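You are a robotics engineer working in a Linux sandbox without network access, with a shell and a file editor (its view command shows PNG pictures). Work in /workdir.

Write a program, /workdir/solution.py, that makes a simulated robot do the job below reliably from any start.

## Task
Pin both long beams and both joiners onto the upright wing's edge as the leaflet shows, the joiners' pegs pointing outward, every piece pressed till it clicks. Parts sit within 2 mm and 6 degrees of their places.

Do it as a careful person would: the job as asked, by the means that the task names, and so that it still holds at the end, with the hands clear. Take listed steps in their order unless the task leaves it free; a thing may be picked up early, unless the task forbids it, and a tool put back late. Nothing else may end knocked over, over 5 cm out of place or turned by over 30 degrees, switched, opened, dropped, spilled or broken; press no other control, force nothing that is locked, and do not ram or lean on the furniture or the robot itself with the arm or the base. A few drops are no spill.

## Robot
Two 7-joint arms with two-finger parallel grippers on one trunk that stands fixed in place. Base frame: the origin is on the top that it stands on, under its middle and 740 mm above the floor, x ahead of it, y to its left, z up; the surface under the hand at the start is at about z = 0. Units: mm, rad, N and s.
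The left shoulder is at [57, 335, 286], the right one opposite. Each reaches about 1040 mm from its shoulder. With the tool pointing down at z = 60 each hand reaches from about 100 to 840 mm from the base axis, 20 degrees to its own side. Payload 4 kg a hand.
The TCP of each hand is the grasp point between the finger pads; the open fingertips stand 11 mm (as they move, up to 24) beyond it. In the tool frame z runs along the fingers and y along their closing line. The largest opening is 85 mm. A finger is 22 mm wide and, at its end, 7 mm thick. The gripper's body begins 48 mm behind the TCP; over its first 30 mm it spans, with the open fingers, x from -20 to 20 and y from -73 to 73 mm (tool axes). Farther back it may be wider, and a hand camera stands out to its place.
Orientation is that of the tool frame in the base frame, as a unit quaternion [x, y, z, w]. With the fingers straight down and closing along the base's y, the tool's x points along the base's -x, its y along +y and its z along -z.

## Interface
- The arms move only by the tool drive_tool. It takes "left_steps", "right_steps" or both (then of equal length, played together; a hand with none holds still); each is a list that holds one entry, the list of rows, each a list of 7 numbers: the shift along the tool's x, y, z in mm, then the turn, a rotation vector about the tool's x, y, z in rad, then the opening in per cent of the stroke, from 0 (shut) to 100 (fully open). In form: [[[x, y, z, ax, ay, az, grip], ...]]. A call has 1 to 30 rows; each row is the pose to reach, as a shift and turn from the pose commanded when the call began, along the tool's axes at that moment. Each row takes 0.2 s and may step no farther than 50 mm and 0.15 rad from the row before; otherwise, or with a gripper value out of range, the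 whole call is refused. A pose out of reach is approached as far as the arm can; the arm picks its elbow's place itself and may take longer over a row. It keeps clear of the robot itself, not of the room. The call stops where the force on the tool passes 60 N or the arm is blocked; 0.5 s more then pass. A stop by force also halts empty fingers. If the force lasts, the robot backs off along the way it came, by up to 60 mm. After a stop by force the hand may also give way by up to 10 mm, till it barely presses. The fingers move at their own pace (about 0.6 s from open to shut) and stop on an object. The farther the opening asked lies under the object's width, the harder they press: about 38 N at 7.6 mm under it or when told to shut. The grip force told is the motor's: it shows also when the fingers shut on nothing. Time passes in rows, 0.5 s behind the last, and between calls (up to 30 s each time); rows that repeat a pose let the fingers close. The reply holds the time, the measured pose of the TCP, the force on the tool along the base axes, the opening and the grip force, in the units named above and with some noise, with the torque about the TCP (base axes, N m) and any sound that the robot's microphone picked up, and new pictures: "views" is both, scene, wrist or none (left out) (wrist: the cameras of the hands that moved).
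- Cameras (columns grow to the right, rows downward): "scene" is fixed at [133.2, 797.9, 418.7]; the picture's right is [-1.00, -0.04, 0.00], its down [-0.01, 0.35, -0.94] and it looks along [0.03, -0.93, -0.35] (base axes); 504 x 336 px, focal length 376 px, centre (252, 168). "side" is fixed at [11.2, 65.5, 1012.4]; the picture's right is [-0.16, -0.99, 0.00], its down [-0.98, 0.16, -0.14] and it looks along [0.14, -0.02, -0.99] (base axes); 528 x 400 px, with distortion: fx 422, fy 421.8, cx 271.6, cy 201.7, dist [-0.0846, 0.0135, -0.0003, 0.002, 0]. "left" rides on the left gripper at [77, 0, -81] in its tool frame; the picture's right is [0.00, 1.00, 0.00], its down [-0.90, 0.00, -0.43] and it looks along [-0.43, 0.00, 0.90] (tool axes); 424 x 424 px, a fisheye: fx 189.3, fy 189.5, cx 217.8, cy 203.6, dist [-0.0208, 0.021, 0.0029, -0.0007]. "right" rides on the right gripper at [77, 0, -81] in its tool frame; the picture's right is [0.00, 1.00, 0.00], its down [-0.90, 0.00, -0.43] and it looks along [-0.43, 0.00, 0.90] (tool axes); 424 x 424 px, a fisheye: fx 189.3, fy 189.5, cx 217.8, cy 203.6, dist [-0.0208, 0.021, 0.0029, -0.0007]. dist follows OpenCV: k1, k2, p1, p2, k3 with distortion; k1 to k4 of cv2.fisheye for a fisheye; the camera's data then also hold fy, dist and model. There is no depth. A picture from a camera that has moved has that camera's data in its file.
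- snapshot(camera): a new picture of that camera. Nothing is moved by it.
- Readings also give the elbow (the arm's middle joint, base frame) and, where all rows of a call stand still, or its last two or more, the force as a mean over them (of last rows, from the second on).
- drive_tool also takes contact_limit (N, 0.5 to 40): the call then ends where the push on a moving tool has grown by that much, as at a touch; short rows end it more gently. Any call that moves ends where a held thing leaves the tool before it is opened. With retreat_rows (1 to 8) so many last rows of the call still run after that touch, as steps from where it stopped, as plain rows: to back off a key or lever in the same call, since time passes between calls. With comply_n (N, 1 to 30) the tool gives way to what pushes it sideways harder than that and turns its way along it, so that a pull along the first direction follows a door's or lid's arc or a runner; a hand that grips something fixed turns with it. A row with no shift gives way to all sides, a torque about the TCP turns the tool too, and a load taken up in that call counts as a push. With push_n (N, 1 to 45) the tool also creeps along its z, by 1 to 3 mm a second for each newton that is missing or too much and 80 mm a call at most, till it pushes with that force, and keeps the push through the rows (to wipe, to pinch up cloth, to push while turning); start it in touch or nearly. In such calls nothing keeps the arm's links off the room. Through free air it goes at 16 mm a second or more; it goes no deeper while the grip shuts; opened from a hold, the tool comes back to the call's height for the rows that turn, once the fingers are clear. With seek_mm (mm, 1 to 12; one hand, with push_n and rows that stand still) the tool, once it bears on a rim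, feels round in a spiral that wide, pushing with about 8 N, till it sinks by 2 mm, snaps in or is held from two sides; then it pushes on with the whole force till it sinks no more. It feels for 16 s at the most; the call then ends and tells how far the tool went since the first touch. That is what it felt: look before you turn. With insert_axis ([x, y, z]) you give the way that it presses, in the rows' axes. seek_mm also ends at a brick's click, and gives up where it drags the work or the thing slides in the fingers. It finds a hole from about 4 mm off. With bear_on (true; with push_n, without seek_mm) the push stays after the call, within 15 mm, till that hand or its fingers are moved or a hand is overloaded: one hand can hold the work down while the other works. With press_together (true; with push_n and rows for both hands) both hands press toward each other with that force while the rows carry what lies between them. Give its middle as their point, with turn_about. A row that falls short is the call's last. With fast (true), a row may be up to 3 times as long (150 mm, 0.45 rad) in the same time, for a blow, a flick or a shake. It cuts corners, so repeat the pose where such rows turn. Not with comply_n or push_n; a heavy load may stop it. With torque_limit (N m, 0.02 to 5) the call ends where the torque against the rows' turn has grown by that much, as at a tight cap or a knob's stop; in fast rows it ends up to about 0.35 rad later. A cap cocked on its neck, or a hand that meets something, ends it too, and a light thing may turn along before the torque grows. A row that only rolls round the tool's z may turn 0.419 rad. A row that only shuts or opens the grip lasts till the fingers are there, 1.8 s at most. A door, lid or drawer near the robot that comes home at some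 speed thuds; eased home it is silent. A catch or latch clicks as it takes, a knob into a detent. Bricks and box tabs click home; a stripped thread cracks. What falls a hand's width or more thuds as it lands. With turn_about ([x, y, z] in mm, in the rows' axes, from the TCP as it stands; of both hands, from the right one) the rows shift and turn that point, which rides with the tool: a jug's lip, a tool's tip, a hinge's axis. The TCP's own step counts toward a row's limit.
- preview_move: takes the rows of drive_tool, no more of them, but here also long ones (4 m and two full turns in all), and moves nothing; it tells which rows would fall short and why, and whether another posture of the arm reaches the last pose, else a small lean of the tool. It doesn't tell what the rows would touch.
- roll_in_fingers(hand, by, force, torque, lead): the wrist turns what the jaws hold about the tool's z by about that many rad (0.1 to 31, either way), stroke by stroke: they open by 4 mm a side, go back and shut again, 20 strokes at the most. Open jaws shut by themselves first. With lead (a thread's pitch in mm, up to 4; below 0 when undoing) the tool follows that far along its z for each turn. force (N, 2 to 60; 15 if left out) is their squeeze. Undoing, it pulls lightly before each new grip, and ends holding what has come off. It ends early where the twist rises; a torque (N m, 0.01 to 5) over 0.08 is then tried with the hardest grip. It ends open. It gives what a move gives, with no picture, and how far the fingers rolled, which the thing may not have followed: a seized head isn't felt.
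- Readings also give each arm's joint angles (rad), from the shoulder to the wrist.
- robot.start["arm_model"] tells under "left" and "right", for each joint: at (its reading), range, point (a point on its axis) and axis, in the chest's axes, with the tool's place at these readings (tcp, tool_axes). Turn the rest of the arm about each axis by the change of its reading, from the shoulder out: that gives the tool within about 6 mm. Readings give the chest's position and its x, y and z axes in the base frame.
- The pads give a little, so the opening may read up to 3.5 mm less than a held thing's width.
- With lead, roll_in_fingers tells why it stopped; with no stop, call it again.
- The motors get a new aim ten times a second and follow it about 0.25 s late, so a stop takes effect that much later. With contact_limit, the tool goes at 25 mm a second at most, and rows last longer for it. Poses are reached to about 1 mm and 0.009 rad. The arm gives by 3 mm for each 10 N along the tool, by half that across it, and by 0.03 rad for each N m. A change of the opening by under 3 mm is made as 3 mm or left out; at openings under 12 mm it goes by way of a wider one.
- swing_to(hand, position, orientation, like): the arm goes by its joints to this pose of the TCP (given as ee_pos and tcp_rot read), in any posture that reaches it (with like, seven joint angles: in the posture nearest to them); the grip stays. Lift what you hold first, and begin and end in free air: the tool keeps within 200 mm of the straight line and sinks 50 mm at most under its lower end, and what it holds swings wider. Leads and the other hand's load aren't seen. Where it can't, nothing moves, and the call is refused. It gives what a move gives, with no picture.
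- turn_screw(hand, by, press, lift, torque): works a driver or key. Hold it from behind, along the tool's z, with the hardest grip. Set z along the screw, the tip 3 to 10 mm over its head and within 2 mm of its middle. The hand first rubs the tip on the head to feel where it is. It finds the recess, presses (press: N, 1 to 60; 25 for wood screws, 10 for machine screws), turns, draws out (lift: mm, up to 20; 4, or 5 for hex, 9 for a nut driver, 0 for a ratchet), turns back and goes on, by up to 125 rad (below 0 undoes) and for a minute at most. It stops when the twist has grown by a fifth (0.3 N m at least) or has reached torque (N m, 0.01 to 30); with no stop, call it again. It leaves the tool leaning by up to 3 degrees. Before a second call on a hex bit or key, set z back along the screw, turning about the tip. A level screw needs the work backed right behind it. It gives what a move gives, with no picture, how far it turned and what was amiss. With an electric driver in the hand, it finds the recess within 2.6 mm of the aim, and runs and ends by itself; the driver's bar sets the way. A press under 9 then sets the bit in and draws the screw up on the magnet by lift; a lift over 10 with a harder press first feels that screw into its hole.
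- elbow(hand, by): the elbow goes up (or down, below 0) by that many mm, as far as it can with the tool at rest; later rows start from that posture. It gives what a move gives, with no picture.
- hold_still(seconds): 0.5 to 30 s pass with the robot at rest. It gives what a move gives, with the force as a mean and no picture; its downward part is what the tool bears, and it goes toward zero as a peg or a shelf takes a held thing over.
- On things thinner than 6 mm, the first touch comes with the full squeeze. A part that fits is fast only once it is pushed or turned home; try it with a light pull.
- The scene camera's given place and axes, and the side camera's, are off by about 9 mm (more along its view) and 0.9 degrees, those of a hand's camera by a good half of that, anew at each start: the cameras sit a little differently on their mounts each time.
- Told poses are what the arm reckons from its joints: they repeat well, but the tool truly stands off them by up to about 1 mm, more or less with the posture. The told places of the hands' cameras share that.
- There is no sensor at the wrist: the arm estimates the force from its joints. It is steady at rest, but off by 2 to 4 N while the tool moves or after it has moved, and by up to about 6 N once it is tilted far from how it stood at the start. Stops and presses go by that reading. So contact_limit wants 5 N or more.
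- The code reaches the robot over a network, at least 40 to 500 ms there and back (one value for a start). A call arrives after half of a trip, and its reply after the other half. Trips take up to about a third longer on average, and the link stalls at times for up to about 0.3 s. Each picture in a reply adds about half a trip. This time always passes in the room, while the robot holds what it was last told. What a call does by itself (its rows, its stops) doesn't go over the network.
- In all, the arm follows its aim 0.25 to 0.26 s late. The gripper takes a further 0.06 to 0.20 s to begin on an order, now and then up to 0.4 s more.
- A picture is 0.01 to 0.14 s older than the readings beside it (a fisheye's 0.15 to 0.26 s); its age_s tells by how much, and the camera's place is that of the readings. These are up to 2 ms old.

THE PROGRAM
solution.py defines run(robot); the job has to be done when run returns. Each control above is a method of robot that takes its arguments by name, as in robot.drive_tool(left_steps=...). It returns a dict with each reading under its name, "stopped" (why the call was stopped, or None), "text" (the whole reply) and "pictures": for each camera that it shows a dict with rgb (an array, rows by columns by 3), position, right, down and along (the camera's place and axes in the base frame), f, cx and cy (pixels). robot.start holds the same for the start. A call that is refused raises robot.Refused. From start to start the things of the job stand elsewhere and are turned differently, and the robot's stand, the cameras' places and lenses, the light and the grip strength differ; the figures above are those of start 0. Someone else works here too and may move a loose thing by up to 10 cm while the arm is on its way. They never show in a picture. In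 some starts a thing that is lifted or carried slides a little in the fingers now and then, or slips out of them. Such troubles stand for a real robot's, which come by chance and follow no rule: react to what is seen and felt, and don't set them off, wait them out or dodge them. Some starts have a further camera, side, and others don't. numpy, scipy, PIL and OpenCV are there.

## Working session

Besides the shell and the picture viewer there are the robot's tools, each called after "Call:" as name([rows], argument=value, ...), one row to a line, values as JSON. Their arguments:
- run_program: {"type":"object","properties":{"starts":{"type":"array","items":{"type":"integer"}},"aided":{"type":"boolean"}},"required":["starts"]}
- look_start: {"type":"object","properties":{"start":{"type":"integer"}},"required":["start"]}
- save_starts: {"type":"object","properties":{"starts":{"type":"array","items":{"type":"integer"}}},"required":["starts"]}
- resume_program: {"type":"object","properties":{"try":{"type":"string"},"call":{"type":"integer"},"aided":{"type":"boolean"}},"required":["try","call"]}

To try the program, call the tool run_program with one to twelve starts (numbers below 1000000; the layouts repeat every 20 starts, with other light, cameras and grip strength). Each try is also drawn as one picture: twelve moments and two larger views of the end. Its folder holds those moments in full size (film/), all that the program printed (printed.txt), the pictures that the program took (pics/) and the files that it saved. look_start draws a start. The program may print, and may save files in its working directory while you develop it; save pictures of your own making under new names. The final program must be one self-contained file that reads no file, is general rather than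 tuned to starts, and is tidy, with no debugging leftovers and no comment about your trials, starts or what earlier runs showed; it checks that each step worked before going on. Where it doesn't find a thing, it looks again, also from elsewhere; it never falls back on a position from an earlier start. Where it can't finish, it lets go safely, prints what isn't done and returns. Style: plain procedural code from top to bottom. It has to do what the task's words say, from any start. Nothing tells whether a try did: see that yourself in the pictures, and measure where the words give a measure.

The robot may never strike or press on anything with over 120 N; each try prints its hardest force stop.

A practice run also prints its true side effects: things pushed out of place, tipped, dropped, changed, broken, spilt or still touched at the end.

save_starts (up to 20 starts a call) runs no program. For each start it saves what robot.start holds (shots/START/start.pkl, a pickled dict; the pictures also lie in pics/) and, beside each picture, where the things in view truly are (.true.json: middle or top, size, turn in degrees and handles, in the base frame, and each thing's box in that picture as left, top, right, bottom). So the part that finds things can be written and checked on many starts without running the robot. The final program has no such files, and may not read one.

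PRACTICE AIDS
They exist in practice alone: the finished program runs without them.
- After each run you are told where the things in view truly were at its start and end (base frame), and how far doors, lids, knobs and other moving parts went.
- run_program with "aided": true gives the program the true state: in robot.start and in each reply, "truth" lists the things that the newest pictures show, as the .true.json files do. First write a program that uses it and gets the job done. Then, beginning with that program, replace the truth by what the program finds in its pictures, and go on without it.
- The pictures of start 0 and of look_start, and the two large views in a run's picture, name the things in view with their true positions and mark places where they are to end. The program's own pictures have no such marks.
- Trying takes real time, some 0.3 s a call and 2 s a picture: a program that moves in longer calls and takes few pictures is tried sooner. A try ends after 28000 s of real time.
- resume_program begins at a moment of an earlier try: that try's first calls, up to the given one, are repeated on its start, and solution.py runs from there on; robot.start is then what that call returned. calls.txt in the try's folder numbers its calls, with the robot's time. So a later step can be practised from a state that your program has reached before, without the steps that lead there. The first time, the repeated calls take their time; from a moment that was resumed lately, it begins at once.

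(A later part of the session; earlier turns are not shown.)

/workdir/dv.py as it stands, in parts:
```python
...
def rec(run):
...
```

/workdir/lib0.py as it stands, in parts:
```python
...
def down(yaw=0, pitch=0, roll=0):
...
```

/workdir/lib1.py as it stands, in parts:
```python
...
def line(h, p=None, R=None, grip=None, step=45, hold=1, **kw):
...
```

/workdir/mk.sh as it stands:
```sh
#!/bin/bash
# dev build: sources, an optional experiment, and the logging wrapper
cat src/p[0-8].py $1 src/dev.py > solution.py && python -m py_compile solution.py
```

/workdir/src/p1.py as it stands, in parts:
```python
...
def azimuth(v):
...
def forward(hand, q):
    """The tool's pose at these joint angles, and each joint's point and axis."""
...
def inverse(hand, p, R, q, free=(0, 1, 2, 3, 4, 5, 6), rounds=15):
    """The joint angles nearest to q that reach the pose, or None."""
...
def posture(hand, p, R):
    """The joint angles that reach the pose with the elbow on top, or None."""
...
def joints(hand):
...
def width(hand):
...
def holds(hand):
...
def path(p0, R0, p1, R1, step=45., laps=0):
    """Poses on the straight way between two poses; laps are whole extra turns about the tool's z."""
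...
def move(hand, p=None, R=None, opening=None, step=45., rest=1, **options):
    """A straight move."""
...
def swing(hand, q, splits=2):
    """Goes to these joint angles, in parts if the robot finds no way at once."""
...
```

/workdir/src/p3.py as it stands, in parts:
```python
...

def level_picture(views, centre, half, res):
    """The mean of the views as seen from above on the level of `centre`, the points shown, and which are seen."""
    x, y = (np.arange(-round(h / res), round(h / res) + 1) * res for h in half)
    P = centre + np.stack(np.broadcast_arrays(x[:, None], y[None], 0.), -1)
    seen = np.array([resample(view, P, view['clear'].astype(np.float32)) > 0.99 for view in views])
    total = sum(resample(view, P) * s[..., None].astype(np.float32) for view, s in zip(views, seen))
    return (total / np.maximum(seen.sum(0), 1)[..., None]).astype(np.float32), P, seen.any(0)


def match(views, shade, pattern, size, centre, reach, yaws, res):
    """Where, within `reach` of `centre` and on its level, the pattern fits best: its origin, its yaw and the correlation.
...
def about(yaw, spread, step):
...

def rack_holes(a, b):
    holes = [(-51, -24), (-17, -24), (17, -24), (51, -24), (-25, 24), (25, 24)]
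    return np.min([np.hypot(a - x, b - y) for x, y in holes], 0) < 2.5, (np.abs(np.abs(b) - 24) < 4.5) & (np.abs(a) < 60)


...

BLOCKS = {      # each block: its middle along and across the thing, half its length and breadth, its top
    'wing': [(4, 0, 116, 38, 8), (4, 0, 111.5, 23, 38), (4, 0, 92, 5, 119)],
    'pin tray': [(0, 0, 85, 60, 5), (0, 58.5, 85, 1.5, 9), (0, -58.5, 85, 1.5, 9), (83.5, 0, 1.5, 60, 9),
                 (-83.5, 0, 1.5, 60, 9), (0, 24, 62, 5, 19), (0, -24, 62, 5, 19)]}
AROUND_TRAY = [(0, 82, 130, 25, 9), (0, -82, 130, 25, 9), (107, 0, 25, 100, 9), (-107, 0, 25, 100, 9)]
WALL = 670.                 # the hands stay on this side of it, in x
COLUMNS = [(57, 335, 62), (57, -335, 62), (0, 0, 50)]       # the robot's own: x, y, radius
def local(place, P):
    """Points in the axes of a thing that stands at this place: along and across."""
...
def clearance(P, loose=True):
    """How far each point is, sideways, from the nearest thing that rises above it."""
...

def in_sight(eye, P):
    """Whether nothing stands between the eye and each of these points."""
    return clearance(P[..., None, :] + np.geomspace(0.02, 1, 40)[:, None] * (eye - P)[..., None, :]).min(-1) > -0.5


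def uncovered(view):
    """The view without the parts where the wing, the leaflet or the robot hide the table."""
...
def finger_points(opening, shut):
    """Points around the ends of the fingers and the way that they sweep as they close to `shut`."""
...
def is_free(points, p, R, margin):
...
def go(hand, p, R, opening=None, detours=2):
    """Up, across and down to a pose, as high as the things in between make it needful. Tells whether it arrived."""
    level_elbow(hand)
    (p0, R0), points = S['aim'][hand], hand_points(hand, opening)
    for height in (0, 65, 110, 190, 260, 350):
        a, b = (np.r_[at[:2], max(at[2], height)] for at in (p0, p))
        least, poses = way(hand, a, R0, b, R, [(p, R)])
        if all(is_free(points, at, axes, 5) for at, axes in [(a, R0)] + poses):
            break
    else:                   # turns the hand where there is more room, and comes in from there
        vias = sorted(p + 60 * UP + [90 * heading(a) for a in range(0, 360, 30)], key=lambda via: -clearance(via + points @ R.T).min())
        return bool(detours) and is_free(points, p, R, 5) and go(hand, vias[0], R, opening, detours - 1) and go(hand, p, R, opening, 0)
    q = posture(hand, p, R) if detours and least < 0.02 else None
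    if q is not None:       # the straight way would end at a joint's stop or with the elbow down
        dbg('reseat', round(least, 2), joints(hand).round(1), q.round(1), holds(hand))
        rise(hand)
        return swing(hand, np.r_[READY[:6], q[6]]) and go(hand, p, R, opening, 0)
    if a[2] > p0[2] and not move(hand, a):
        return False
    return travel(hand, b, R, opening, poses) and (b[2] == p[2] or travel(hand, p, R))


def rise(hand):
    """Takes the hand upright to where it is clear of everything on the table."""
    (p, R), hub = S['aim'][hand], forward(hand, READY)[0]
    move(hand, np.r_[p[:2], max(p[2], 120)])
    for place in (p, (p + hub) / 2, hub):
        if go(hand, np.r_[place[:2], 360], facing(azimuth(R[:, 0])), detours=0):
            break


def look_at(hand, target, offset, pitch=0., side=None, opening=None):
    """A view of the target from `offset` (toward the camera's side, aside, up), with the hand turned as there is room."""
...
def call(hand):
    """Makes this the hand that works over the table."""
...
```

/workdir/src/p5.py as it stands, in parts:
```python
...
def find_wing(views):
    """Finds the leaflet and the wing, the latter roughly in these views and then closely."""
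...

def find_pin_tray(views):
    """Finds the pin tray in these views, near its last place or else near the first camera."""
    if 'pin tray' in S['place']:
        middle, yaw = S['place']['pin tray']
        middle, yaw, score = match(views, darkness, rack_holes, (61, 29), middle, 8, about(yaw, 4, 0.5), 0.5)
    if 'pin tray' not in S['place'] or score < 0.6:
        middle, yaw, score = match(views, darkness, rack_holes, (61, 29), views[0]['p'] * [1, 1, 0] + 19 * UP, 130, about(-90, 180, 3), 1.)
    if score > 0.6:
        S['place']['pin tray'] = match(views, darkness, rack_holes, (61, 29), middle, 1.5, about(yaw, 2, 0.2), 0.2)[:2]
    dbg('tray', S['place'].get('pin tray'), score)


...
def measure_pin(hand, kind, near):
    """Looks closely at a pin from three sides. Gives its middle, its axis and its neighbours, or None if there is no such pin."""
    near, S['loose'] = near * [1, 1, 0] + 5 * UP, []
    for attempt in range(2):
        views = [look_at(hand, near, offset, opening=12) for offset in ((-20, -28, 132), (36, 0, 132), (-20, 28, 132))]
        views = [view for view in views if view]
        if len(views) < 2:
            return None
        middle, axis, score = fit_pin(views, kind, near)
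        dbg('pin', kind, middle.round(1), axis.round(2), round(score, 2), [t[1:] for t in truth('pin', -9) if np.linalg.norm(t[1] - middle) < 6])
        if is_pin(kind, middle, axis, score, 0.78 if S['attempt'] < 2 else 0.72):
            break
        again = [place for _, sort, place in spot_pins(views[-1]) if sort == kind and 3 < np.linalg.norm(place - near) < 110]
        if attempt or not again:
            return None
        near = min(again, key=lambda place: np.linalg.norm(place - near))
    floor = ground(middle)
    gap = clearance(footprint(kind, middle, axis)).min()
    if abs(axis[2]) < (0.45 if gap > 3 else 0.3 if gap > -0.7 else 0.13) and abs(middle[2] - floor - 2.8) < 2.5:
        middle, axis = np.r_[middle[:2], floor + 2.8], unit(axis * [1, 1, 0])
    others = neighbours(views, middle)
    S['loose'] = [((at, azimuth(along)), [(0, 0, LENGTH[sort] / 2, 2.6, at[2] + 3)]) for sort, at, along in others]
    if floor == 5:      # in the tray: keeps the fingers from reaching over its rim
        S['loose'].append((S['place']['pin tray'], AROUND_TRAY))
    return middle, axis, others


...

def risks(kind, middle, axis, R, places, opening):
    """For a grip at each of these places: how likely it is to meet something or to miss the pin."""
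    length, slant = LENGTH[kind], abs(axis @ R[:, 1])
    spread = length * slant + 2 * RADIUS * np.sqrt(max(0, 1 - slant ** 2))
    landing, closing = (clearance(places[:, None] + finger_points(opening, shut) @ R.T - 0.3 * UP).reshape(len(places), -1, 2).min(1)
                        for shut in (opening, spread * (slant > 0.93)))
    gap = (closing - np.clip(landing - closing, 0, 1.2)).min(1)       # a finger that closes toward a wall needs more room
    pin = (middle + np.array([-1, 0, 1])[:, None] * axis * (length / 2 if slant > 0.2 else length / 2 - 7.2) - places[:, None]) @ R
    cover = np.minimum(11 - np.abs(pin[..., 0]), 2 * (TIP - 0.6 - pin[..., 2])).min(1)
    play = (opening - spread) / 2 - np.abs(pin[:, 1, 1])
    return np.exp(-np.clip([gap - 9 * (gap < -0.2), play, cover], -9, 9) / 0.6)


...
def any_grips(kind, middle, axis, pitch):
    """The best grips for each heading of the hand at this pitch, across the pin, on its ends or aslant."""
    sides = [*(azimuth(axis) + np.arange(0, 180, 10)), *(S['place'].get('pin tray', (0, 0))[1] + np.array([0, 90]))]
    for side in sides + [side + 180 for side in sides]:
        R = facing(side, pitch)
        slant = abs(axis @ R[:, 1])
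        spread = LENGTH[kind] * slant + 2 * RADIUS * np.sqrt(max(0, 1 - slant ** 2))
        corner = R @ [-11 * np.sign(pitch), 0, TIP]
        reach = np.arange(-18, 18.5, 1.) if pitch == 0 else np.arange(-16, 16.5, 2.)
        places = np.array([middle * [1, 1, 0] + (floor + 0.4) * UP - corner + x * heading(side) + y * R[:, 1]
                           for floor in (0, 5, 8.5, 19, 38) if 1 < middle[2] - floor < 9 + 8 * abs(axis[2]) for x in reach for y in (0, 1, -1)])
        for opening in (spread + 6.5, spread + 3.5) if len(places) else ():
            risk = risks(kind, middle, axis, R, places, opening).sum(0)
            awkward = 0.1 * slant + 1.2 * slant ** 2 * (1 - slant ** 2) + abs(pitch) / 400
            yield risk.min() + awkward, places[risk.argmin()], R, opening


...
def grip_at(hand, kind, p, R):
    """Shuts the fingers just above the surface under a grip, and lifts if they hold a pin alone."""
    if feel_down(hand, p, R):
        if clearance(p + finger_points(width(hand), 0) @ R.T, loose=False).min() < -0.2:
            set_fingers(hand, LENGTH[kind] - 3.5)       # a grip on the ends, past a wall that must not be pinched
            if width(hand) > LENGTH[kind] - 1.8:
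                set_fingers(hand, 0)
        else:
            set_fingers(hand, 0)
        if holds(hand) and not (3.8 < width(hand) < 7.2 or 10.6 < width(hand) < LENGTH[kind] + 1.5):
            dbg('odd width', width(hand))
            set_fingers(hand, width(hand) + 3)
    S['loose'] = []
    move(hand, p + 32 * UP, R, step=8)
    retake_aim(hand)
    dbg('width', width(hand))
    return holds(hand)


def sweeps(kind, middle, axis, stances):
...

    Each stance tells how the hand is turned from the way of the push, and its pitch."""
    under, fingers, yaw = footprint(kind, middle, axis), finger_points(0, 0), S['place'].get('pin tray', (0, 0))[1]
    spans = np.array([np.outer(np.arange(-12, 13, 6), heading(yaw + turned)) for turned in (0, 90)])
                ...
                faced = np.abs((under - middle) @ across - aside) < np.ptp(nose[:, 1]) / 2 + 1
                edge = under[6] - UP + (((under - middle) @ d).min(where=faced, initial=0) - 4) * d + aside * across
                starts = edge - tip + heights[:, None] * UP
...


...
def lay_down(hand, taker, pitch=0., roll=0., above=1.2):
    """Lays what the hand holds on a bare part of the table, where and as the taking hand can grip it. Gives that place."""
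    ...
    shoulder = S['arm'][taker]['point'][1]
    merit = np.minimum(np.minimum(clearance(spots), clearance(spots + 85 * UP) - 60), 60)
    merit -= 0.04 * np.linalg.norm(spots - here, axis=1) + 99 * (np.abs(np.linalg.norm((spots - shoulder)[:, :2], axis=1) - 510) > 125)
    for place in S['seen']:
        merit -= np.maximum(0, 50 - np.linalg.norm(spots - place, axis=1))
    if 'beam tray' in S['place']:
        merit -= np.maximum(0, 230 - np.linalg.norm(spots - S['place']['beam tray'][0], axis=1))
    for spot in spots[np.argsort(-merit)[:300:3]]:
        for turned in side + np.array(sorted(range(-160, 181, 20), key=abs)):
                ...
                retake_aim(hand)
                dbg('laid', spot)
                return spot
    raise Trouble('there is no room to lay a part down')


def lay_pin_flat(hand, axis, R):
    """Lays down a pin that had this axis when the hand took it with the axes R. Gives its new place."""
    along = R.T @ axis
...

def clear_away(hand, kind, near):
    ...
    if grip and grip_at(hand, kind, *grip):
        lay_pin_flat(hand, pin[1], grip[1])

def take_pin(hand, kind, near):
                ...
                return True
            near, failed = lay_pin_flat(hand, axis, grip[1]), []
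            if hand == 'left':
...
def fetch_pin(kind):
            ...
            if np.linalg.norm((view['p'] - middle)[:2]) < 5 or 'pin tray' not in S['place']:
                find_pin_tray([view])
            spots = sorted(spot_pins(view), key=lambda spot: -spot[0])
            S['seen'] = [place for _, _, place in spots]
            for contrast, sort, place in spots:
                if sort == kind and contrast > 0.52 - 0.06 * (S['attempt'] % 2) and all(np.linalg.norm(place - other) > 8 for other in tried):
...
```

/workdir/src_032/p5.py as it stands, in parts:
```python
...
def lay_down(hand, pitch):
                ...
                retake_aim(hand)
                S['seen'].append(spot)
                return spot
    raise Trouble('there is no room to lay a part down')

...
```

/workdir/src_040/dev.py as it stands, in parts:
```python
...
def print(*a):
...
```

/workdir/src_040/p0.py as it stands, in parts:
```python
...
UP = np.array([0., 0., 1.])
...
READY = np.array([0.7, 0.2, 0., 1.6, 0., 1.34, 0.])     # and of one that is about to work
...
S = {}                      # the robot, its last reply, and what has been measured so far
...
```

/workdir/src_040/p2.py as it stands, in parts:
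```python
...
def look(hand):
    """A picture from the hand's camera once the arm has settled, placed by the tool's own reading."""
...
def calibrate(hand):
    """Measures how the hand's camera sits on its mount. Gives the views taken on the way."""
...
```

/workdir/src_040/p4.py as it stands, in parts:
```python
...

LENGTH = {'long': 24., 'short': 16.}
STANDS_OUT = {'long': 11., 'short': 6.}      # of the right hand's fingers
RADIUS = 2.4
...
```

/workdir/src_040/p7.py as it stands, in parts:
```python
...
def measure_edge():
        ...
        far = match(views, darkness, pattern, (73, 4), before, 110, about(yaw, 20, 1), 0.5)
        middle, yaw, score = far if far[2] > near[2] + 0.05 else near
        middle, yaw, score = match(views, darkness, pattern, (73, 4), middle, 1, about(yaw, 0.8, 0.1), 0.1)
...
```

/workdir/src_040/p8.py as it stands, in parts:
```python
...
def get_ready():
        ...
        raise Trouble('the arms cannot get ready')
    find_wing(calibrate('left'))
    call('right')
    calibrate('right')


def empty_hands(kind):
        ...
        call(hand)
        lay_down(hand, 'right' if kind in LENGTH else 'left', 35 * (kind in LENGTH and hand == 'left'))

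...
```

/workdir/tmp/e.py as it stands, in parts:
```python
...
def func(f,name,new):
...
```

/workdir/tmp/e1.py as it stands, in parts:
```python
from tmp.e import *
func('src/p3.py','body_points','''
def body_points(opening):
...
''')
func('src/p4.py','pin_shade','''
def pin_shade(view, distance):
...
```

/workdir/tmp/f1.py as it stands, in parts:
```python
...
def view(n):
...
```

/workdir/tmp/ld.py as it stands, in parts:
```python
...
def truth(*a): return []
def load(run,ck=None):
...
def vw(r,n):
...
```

View /workdir/tmp/a.png

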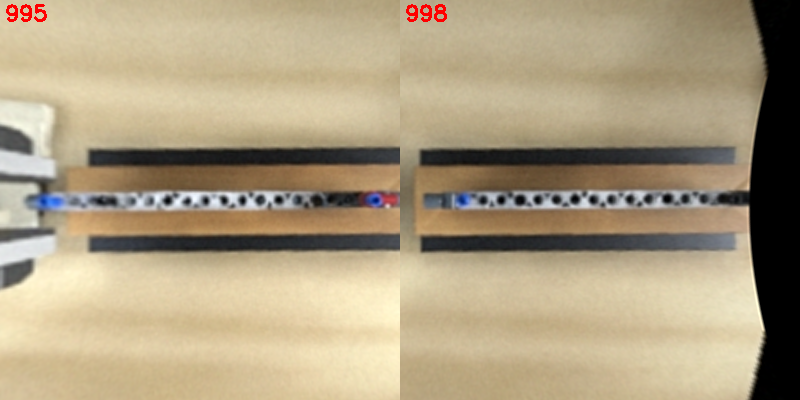

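```bash
cd /workdir && cp -r src src_042 && cat > /tmp/ed3.py <<'EOF'
import sys; sys.path.insert(0, '/workdir')
from tmp.e import *
# ---- p3: trays, reseat
rep('src/p3.py', '''def level_picture(''', '''def greenness(rgb):
    return np.log((rgb[..., 1] + 20) / (rgb[..., 0] + 20))


def level_picture(''')
rep('src/p3.py', '''def rack_holes(''', '''def tray_outline(a, b):
    beyond = np.maximum(np.abs(a) - 95, np.abs(b) - 75)
    return beyond < 0, np.abs(beyond) < 7


def rack_holes(''')
rep('src/p3.py', '''    'pin tray': [(0, 0, 85, 60, 5), (0, 58.5, 85, 1.5, 9), (0, -58.5, 85, 1.5, 9), (83.5, 0, 1.5, 60, 9),
                 (-83.5, 0, 1.5, 60, 9), (0, 24, 62, 5, 19), (0, -24, 62, 5, 19)]}
AROUND_TRAY = [(0, 82, 130, 25, 9), (0, -82, 130, 25, 9), (107, 0, 25, 100, 9), (-107, 0, 25, 100, 9)]
''', '''    'pin tray': [(0, 0, 85, 60, 5), *rim(85, 60, 3), (0, 24, 62, 5, 19), (0, -24, 62, 5, 19)],
    'beam tray': [(0, 0, 95, 75, 4.5), *rim(95, 75, 3), (36, 22, 3, 36, 12), (-36, 22, 3, 36, 12), (35, -40, 7, 3, 12), (-35, -40, 7, 3, 12)]}
TRAYS = {       # the shade that shows each, its pattern, the size and the level of that
    'pin tray': (darkness, rack_holes, (61, 29), 19.), 'beam tray': (greenness, tray_outline, (102, 82), 9.)}
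''')
rep('src/p3.py', '''BLOCKS = {      #''', '''def rim(length, breadth, thickness):
    """The blocks of a tray's rim, from its inner face outward."""
    t = thickness / 2
    return [block for s in (1, -1) for block in ((0, s * (breadth - 3 + t), length - 3 + 2 * t, t, 9), (s * (length - 3 + t), 0, t, breadth, 9))]


BLOCKS = {      #''')
rep('src/p3.py', '''def in_sight(''', '''def fence(P):
    """For a point within a tray, blocks that keep the fingers from reaching over its rim."""
    return [(S['place'][name], rim(*BLOCKS[name][0][2:4], 50)) for name in TRAYS
            if name in S['place'] and (np.abs(local(S['place'][name], P)) < np.array(BLOCKS[name][0][2:4]) - 3).all()]


def grain(P):
    """The yaw of the thing nearest to this point."""
    return min(S['place'].values(), key=lambda place: np.linalg.norm(place[0] - P))[1]


def in_sight(''')
rep('src/p3.py', "for height in (0, 65, 110, 190, 260, 350):", "for height in (0, 65, 110, 152, 190, 260, 350):")
rep('src/p3.py', '''    q = posture(hand, p, R) if detours and least < 0.02 else None
    if q is not None:       # the straight way would end at a joint's stop or with the elbow down
        dbg('reseat', round(least, 2), joints(hand).round(1), q.round(1), holds(hand))
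        rise(hand)
        return swing(hand, np.r_[READY[:6], q[6]]) and go(hand, p, R, opening, 0)
''', '''    if detours and least < 0.02 and posture(hand, p, R) is not None:
        dbg('reseat', round(least, 2), joints(hand).round(1), posture(hand, p, R).round(1), holds(hand))
        return reseat(hand, p, R, points) and go(hand, p, R, opening, 0)
''')
rep('src/p3.py', '''def rise(''', '''def reseat(hand, p, R, points):
    """Swings toward a pose to which the straight way would end at a joint's stop or with the elbow down."""
    p0, R0 = S['aim'][hand]
    for height in (90, 150, 210):
        a, b = (np.r_[at[:2], max(at[2], height)] for at in (p0, p))
        start, goal = inverse(hand, a, R0, joints(hand)), posture(hand, b, R)
        if start is not None and goal is not None and np.abs(goal - start)[:3].max() < 1.6:
            if all(is_free(points, *forward(hand, q)[:2], 25) for q in np.linspace(start, goal, 24)):
                dbg('low swing', height)
                if move(hand, a) and swing(hand, goal, 0):
                    return True
                break
    rise(hand)
    return swing(hand, np.r_[READY[:6], posture(hand, p, R)[6]])


def rise(''')
# ---- p4
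rep('src/p4.py', "LENGTH = {'long': 24., 'short': 16.}\n", "LENGTH = {'long': 24., 'short': 16., 'joiner': 16., 'beam': 119.}\nTHICKNESS = {'long': 4.8, 'short': 4.8, 'joiner': 7.6}\n")
# ---- p5
func('src/p5.py', 'find_pin_tray', '''
def find_tray(name, views, reach=130):
    """Finds a tray in these views, near its last place or else within reach of the first camera."""
    shade, pattern, size, level = TRAYS[name]
    score = 0.
    if name in S['place']:
        middle, yaw = S['place'][name]
        middle, yaw, score = match(views, shade, pattern, size, middle, 8, about(yaw, 4, 0.5), 0.5)
    if score < 0.7:
        yaws = about(S['place']['wing'][1], 180 if name == 'pin tray' else 60, 3)
        middle, yaw, score = match(views, shade, pattern, size, np.r_[views[0]['p'][:2], level], reach, yaws, size[1] / 29)
    if score > 0.6:
        S['place'][name] = match(views, shade, pattern, size, middle, 3, about(yaw, 2, 0.2), size[1] / 145)[:2]
    dbg(name, S['place'].get(name), round(score, 2), truth(name, 0))


def check_tray(hand, near):
    """Looks again where the tray beside this point stands, since a finger may have shifted it."""
    for name in TRAYS:
        if name in S['place'] and np.linalg.norm(S['place'][name][0] - near) < 150:
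            find_tray(name, [look_at(hand, S['place'][name][0], (0, 0, 160), opening=12) or look(hand)])
''')
rep('src/p5.py', '''    S['loose'] = [((at, azimuth(along)), [(0, 0, LENGTH[sort] / 2, 2.6, at[2] + 3)]) for sort, at, along in others]
    if floor == 5:      # in the tray: keeps the fingers from reaching over its rim
        S['loose'].append((S['place']['pin tray'], AROUND_TRAY))
''', '''    S['loose'] = fence(middle) + [((at, azimuth(along)), [(0, 0, LENGTH[sort] / 2, 2.6, at[2] + 3)]) for sort, at, along in others]
''')
rep('src/p5.py', '''def risks(''', '''def spread_of(kind, slant):
    """How broad a piece is between the fingers, where `slant` is the cosine between it and their closing line."""
    return LENGTH[kind] * slant + THICKNESS[kind] * np.sqrt(max(0, 1 - slant ** 2))


def risks(''')
rep('src/p5.py', "    spread = length * slant + 2 * RADIUS * np.sqrt(max(0, 1 - slant ** 2))\n", "    spread = spread_of(kind, slant)\n")
rep('src/p5.py', "        spread = LENGTH[kind] * slant + 2 * RADIUS * np.sqrt(max(0, 1 - slant ** 2))\n", "        spread = spread_of(kind, slant)\n")
rep('src/p5.py', "*(S['place'].get('pin tray', (0, 0))[1] + np.array([0, 90]))]", "grain(middle), grain(middle) + 90]")
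rep('src/p5.py', "finger_points(0, 0), S['place'].get('pin tray', (0, 0))[1]", "finger_points(0, 0), grain(middle)")
rep('src/p5.py', "initial=0) - 4) * d", "initial=0) - THICKNESS[kind] / 2 - 1.6) * d")
rep('src/p5.py', "3.8 < width(hand) < 7.2 or", "3.8 < width(hand) < THICKNESS[kind] + 2.4 or")
rep('src/p5.py', '''    merit = np.minimum(np.minimum(clearance(spots), clearance(spots + 85 * UP) - 60), 60)
    merit -= 0.04 * np.linalg.norm(spots - here, axis=1) + 99''', '''    size = np.abs(S['load'][hand][:, 0]).max(initial=0) / 2
    merit = np.minimum(np.minimum(clearance(spots), clearance(spots + 85 * UP) - 55), 50 + size)
    merit -= 0.07 * np.linalg.norm(spots - here, axis=1) + 99''')
rep('src/p5.py', '''        merit -= np.maximum(0, 50 - np.linalg.norm(spots - place, axis=1))
    if 'beam tray' in S['place']:
        merit -= np.maximum(0, 230 - np.linalg.norm(spots - S['place']['beam tray'][0], axis=1))
''', '''        merit -= 2 * np.maximum(0, 50 + size - np.linalg.norm(spots - place, axis=1))
''')
rep('src/p5.py', '''                dbg('laid', spot)
''', '''                S['seen'].append(spot)
                dbg('laid', spot)
''')
func('src/p5.py', 'lay_pin_flat', '''
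def lay_flat(hand, taker, axis, R):
    """Lays down a small piece that had this axis when the hand took it with the axes R. Gives its new place."""
    along = R.T @ axis
    pitch = np.degrees(np.arctan(along[2] / along[0]) if abs(axis[2]) > 0.2 and abs(along[1]) < 0.5 else np.arcsin(R[2, 0]))
    return lay_down(hand, taker, np.clip(pitch, -40, 40))
''')
rep('src/p5.py', "lay_pin_flat(hand, pin[1], grip[1])", "lay_flat(hand, 'right', pin[1], grip[1])")
rep('src/p5.py', "lay_pin_flat(hand, axis, grip[1])", "lay_flat(hand, 'right', axis, grip[1])")
rep('src/p5.py', '''        if 'pin tray' in S['place']:
            find_pin_tray([look_at(hand, S['place']['pin tray'][0], (0, 0, 150), opening=12) or look(hand)])
''', '''        check_tray(hand, near)
''')
rep('src/p5.py', "find_pin_tray([view])", "find_tray('pin tray', [view])")
rep('src/p5.py', '''            S['seen'] = [place for _, _, place in spots]
''', '''            S['seen'] = [place for place in S['seen'] if np.linalg.norm((place - view['p'])[:2]) > 120] + [place for _, _, place in spots]
''')
rep('src/p8.py', '''    find_wing(calibrate('left'))
    call('right')
    calibrate('right')
''', '''    find_wing(calibrate('left'))
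    call('right')
    find_tray('beam tray', [uncovered(view) for view in calibrate('right')], (200, 500))
''')
rep('src/p8.py', "'right' if kind in LENGTH else 'left', 35 * (kind in LENGTH and hand == 'left'))", "'right' if kind in STANDS_OUT else 'left', 35 * (kind in STANDS_OUT and hand == 'left'))")
rep('src/p7.py', "far if far[2] > near[2] + 0.05 else near", "far if far[2] > near[2] + 0.15 else near")
EOF
python /tmp/ed3.py && ./mk.sh && cat > tmp/g6.py <<'EOF'
exec(open('tmp/ld.py').read())
for d in sorted(glob.glob('runs/04[02]_*')):
    r=load(d[5:],100); st=rec(d[5:])[0]
    ns=[n+1 for n in range(75) if r[n][0]=='snapshot' and r[n][1]['camera']=='right'][:8]
    V=[vw(r,n) for n in ns]; t0=time.time()
    T=[t for v in V for t in v['truth'] if t['name']=='beam tray']
    S['place'].pop('beam tray',None)
    out=[]
    def dbg(*a): out.append(a)
    find_tray('beam tray',[uncovered(v) for v in V],(200,500))
    m,y=S['place'].get('beam tray',(np.zeros(3),0))
    print(d,(m-T[0]['centre'])[:2].round(1),round(y-T[0]['yaw'],1),out[0][2],round(time.time()-t0,1),end=' ')
    ns=[n+1 for n in range(len(r)) if r[n][0]=='snapshot' and r[n][1]['camera']=='left']
    V=[v for v in (vw(r,n) for n in ns[:60]) if v['p'][2]>220 and np.linalg.norm((v['p']-m)[:2])<60]
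    if V:
        find_tray('beam tray',V[:1]); m,y=S['place']['beam tray']; print((m-T[0]['centre'])[:2].round(1),round(y-T[0]['yaw'],1),out[1][2])
    else: print()
EOF
python tmp/g6.py
```

```text
runs/040_start101 [-0.1  3.5] 0.5 0.73 1.1 [ 0.4 -0. ] -0.2 0.94
runs/040_start103 [-0.7  4.4] 0.0 0.75 0.9 [-1.2 -0.1] 0.0 0.92
runs/040_start107 [0.7 3.3] 0.0 0.86 0.9 [0.2 0.3] 0.0 0.93
runs/040_start114 [-0.9  4.9] 0.0 0.78 0.9 [0.6 0.9] 0.0 0.93
runs/040_start115 [-0.4  3.6] 0.2 0.83 0.9 [-0.4 -0.4] 0.1 0.92
runs/040_start118 [-230.  360.] 90.0 0.5 0.6 
runs/040_start119 [0.2 7.7] -0.2 0.74 0.9 
runs/040_start18 [-230.  360.] 90.0 0.52 0.6 
runs/042_start107 [0.3 3.4] 0.0 0.85 0.9 [ 0.3 -0.1] 0.0 0.94
runs/042_start113 [1.5 3.2] 0.4 0.76 0.9 [1.5 0.2] -0.3 0.94
runs/042_start118 [-230.  360.] 90.0 0.49 0.6 
runs/042_start119 [-0.1  7.6] -0.4 0.73 1.0 [0.4 0.6] 0.1 0.93
runs/042_start207 [0.3 3.5] 0.0 0.87 1.0 [ 0.3 -0. ] 0.0 0.92
runs/042_start215 [0.1 3. ] 0.2 0.84 1.0 [ 1.1 -1.5] 0.1 0.91
runs/042_start218 [-230.  360.] 90.0 0.52 0.6 
runs/042_start219 [0.6 5. ] -0.3 0.78 0.9 [0.1 0. ] -0.0 0.93
```

```bash
cd /workdir; wc -l src/*.py; cat src/p0.py src/p1.py
```

```text
   50 src/dev.py
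   27 src/p0.py
  252 src/p1.py
  133 src/p2.py
  305 src/p3.py
  125 src/p4.py
  368 src/p5.py
   61 src/p6.py
  213 src/p7.py
   72 src/p8.py
 1606 total
"""Pins two beams and two joiners onto the upright wing's edge.

The right hand gathers the pins and passes each to the left hand, which holds it along its fingers.
The left hand sets all the parts. Everything is measured with the two hand cameras.
"""
from itertools import islice

import cv2
import numpy as np
from scipy.optimize import least_squares
from scipy.spatial.transform import Rotation
from scipy.special import expit

UP = np.array([0., 0., 1.])
TIP = 24.3                  # the nearly shut fingertips stand this far beyond the TCP
HANDS = ('left', 'right')
PARK = np.array([-0.8, 0.1, 0., 1.6, 0., 1.44, 0.])     # joint angles of an arm that waits
READY = np.array([0.7, 0.2, 0., 1.6, 0., 1.34, 0.])     # and of one that is about to work
NO_LOAD = np.zeros((0, 3))

S = {}                      # the robot, its last reply, and what has been measured so far


class Trouble(Exception):
    """A step cannot be done."""


# ---------------------------------------------------------------- geometry and arm model

def unit(v):
    v = np.asarray(v, float)
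    return v / np.linalg.norm(v)


def heading(degrees):
    return np.array([np.cos(np.radians(degrees)), np.sin(np.radians(degrees)), 0.])


def azimuth(v):
    return np.degrees(np.arctan2(v[1], v[0]))


def turn(w):
    return cv2.Rodrigues(np.asarray(w, float))[0]


def rotvec(R):
    return Rotation.from_matrix(R).as_rotvec()


def frame(z, x):
    z = unit(z)
    x = unit(x - z * (np.asarray(x) @ z))
    return np.column_stack([x, np.cross(z, x), z])


def facing(side, pitch=0., roll=0.):
    """The tool pointing down, its camera toward the azimuth `side`. A positive pitch raises the camera."""
    return frame(-UP, heading(side)) @ turn([0, np.radians(pitch), 0]) @ turn([np.radians(roll), 0, 0])


def arm_model(start, hand):
    m = start['arm_model'][hand]
    C, c = np.array(start['chest axes']).T, np.array(start['chest position'])
    return dict(at=np.array(m['at']), limit=np.array(m['range']), point=np.array(m['point']) @ C.T + c,
                axis=np.array([unit(C @ a) for a in m['axis']]), tcp=C @ m['tcp'] + c,
                R=Rotation.from_matrix(C @ np.array(m['tool_axes']).T).as_matrix())


def forward(hand, q):
    """The tool's pose at these joint angles, and each joint's point and axis."""
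    arm = S['arm'][hand]
    R, t, points, axes = np.eye(3), np.zeros(3), [], []
    for point, axis, angle in zip(arm['point'], arm['axis'], q - arm['at']):
        points.append(R @ point + t)
        axes.append(R @ axis)
        R = R @ turn(axis * angle)
        t = points[-1] - R @ point
    return R @ arm['tcp'] + t, R @ arm['R'], np.array(points), np.array(axes)


def inverse(hand, p, R, q, free=(0, 1, 2, 3, 4, 5, 6), rounds=15):
    """The joint angles nearest to q that reach the pose, or None."""
    q, free = np.array(q, float), list(free)
    for _ in range(rounds):
        P, Q, points, axes = forward(hand, q)
        e = np.r_[(p - P) / 300, cv2.Rodrigues(R @ Q.T)[0].ravel()]
        if e @ e < 1e-6:
            return q
        J = np.vstack([np.cross(axes, P - points).T / 300, axes.T])[:, free]
        step = J.T @ np.linalg.solve(J @ J.T + (1e-4 + 0.02 * e @ e) * np.eye(6), e)
        q[free] += step * min(1, 0.6 / np.abs(step).max())
    return None


def room(hand, q):
    """How far the joints are from their stops, and the wrist from lying straight."""
    limit = S['arm'][hand]['limit']
    return min((q - limit[:, 0]).min(), (limit[:, 1] - q).min(), abs(q[5]) - 0.3)


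def posture(hand, p, R):
    """The joint angles that reach the pose with the elbow on top, or None."""
    shoulder = S['arm'][hand]['point'][1]
    wrist = p - 309 * R[:, 2] - shoulder
    if not 250 < np.linalg.norm(wrist) < 722:
        return None
    side = np.sign(shoulder[1])
    q = np.array([side * -np.arctan2(wrist[1], wrist[0]), 0.5, 0, 1.5, 0, 1.1, 0])
    T = forward(hand, q)[1].T @ R
    q[6] = np.arctan2(T[1, 0], T[0, 0]) * np.sign(S['arm'][hand]['axis'][6] @ S['arm'][hand]['R'][:, 2])
    q = inverse(hand, p, R, q, free=(0, 1, 3, 4, 5, 6), rounds=30)
    if q is None:
        return None
    q = (q + np.pi) % (2 * np.pi) - np.pi
    return q if room(hand, q) > 0.04 and q[5] > 0 else None


# ---------------------------------------------------------------- moving

def pose(hand):
    reply = S['reply']
    return np.array(reply[hand + '_ee_pos'], float), Rotation.from_quat(reply[hand + '_tcp_rot']).as_matrix()


def joints(hand):
    return np.array(S['reply'][hand + '_joint angles'], float)


def width(hand):
    return S['reply'][hand + '_gripper_width']


def holds(hand):
    return S['grip'][hand] == 0 and width(hand) > 1.2


def force(hand):
    return np.array(S['reply'][hand + '_wrist_force'], float)


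def note(reply):
    """Keeps the robot's newest reply, and counts the clicks that it heard."""
    S['reply'] = reply
    S['clicks'] += sum(line.count('snap') for line in reply['text'].split('\n') if line.startswith('heard'))
    if 'left the tool' in (reply['stopped'] or ''):
        S['aim'] = {hand: pose(hand) for hand in HANDS}
        raise Trouble('a part has slipped from the fingers')


def begin(robot):
    S.clear()
    S.update(robot=robot, reply=robot.start, arm={h: arm_model(robot.start, h) for h in HANDS})
    S['aim'] = {h: pose(h) for h in HANDS}
    S['grip'] = {h: min(100., width(h) / 0.85) for h in HANDS}
    S['mount'] = {h: np.zeros(6) for h in HANDS}
    S['load'] = {h: NO_LOAD for h in HANDS}
    S.update(eye={}, place={}, loose=[], seen=[], clicks=0, bumps=0, attempt=0, done=[])


def path(p0, R0, p1, R1, step=45., laps=0):
    """Poses on the straight way between two poses; laps are whole extra turns about the tool's z."""
    lean = np.cross(R0[:, 2], R1[:, 2])
    lean *= np.arctan2(np.linalg.norm(lean), R0[:, 2] @ R1[:, 2]) / (np.linalg.norm(lean) + 1e-12)
    T = (turn(lean) @ R0).T @ R1
    twist = np.arctan2(T[1, 0], T[0, 0]) + 2 * np.pi * laps
    n = int(np.ceil(max(1, np.linalg.norm(p1 - p0) / step, np.hypot(np.linalg.norm(lean), twist) / 0.135)))
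    return [(p0 + (p1 - p0) * t, turn(lean * t) @ R0 @ turn(UP * twist * t)) for t in np.arange(1, n + 1) / n]


def drive(hand, poses, opening=None, rest=1, **options):
    """Plays these poses with the fingers set to `opening` mm. Tells whether nothing stopped the hand."""
    if opening is not None:
        S['grip'][hand] = min(100., opening / 0.85)
    if opening:
        S['load'][hand] = NO_LOAD
    poses = poses + poses[-1:] * rest
    while poses:
        count = len(poses) if len(poses) <= 22 else 18
        part, poses = poses[:count], poses[count:]
        p0, R0 = S['aim'][hand]
        rows = [np.r_[R0.T @ (p - p0), rotvec(R0.T @ R), S['grip'][hand]].tolist() for p, R in part]
        note(S['robot'].drive_tool(**{hand + '_steps': [rows]}, **options))
        S['aim'][hand] = part[-1]
        S['bumps'] += any(word in (S['reply']['stopped'] or '') for word in ('passed its limit', 'blocked'))
        if S['bumps'] > 2:
            S['aim'][hand], S['bumps'] = pose(hand), 0
            raise Trouble('the %s arm keeps meeting something' % hand)
        if S['reply']['stopped'] or 'short' in S['reply']['text']:
            S['aim'][hand] = pose(hand)
            return False
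    return True


def retake_aim(hand):
    """In free air the tool stands where it was sent: corrects the reckoning of the commanded pose."""
    (p0, R0), (p, R) = S['aim'][hand], pose(hand)
    share = 1. if np.linalg.norm(p - p0) > 1.5 else 0.25
    S['aim'][hand] = p0 + share * (p - p0), turn(share * rotvec(R @ R0.T)) @ R0


def move(hand, p=None, R=None, opening=None, step=45., rest=1, **options):
    """A straight move."""
    p0, R0 = S['aim'][hand]
    p, R = p0 if p is None else np.asarray(p, float), R0 if R is None else R
    return drive(hand, path(p0, R0, p, R, step), opening, rest, **options)


def shift(hand, by, **options):
    return move(hand, S['aim'][hand][0] + by, **options)


def set_fingers(hand, opening):
    return move(hand, opening=opening, rest=3)


def swing(hand, q, splits=2):
    """Goes to these joint angles, in parts if the robot finds no way at once."""
    p, R = forward(hand, q)[:2]
    try:
        note(S['robot'].swing_to(hand=hand, position=p.tolist(), like=q.tolist(),
                                 orientation=Rotation.from_matrix(R).as_quat().tolist()))
    except S['robot'].Refused:
        return splits > 0 and swing(hand, (joints(hand) + q) / 2, splits - 1) and swing(hand, q, splits - 1)
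    S['aim'][hand] = pose(hand)
    return not S['reply']['stopped']


def least_room(hand, poses):
    """The least room that the joints, and the elbow over the table, keep while the tool follows these poses."""
    q, least = joints(hand), np.inf
    for p, R in poses:
        q = inverse(hand, p, R, q)
        if q is None:
            return -9.
        least = min(least, room(hand, q), (forward(hand, q)[2][3, 2] - 300) / 500)
    return least


def way(hand, p0, R0, p, R, then=()):
    """A straight move with the wrist turning the way that its joint allows: the room that it leaves, and its poses."""
    ways = []
    for laps in (0, 1, -1):
        poses = path(p0, R0, p, R, 35., laps)
        ways.append((least_room(hand, [*poses, *then]) - 0.001 * abs(laps), poses))
        if ways[-1][0] > 0.08:
            break
    return max(ways, key=lambda way: way[0])


def travel(hand, p, R, opening=None, poses=None):
    """Goes straight through free air. Tells whether it arrived."""
    for attempt in range(3):
        arrived = drive(hand, poses if poses and not attempt else way(hand, *S['aim'][hand], p, R)[1], opening)
        here, there = pose(hand)
        if np.linalg.norm(force(hand)) > 13 and np.linalg.norm(here - S['aim'][hand][0]) > 1.5:
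            move(hand, here + 8 * unit(force(hand)))        # it leans on something: backs off
            retake_aim(hand)
            break
        retake_aim(hand)
        if np.linalg.norm(here - p) < 1.5 and np.linalg.norm(rotvec(there @ R.T)) < 0.02:
            return True
        if S['reply']['stopped']:
            break
        if not arrived:
            level_elbow(hand)
    return False


def level_elbow(hand):
    """Brings an elbow that has drifted aside back on top, with the tool at rest."""
    q = posture(hand, *S['aim'][hand])
    drop = 0. if q is None else forward(hand, q)[2][3, 2] - forward(hand, joints(hand))[2][3, 2]
    if drop > 30:
        dbg('elbow', round(drop), joints(hand).round(1))
        note(S['robot'].elbow(hand=hand, by=float(drop)))
        retake_aim(hand)
```

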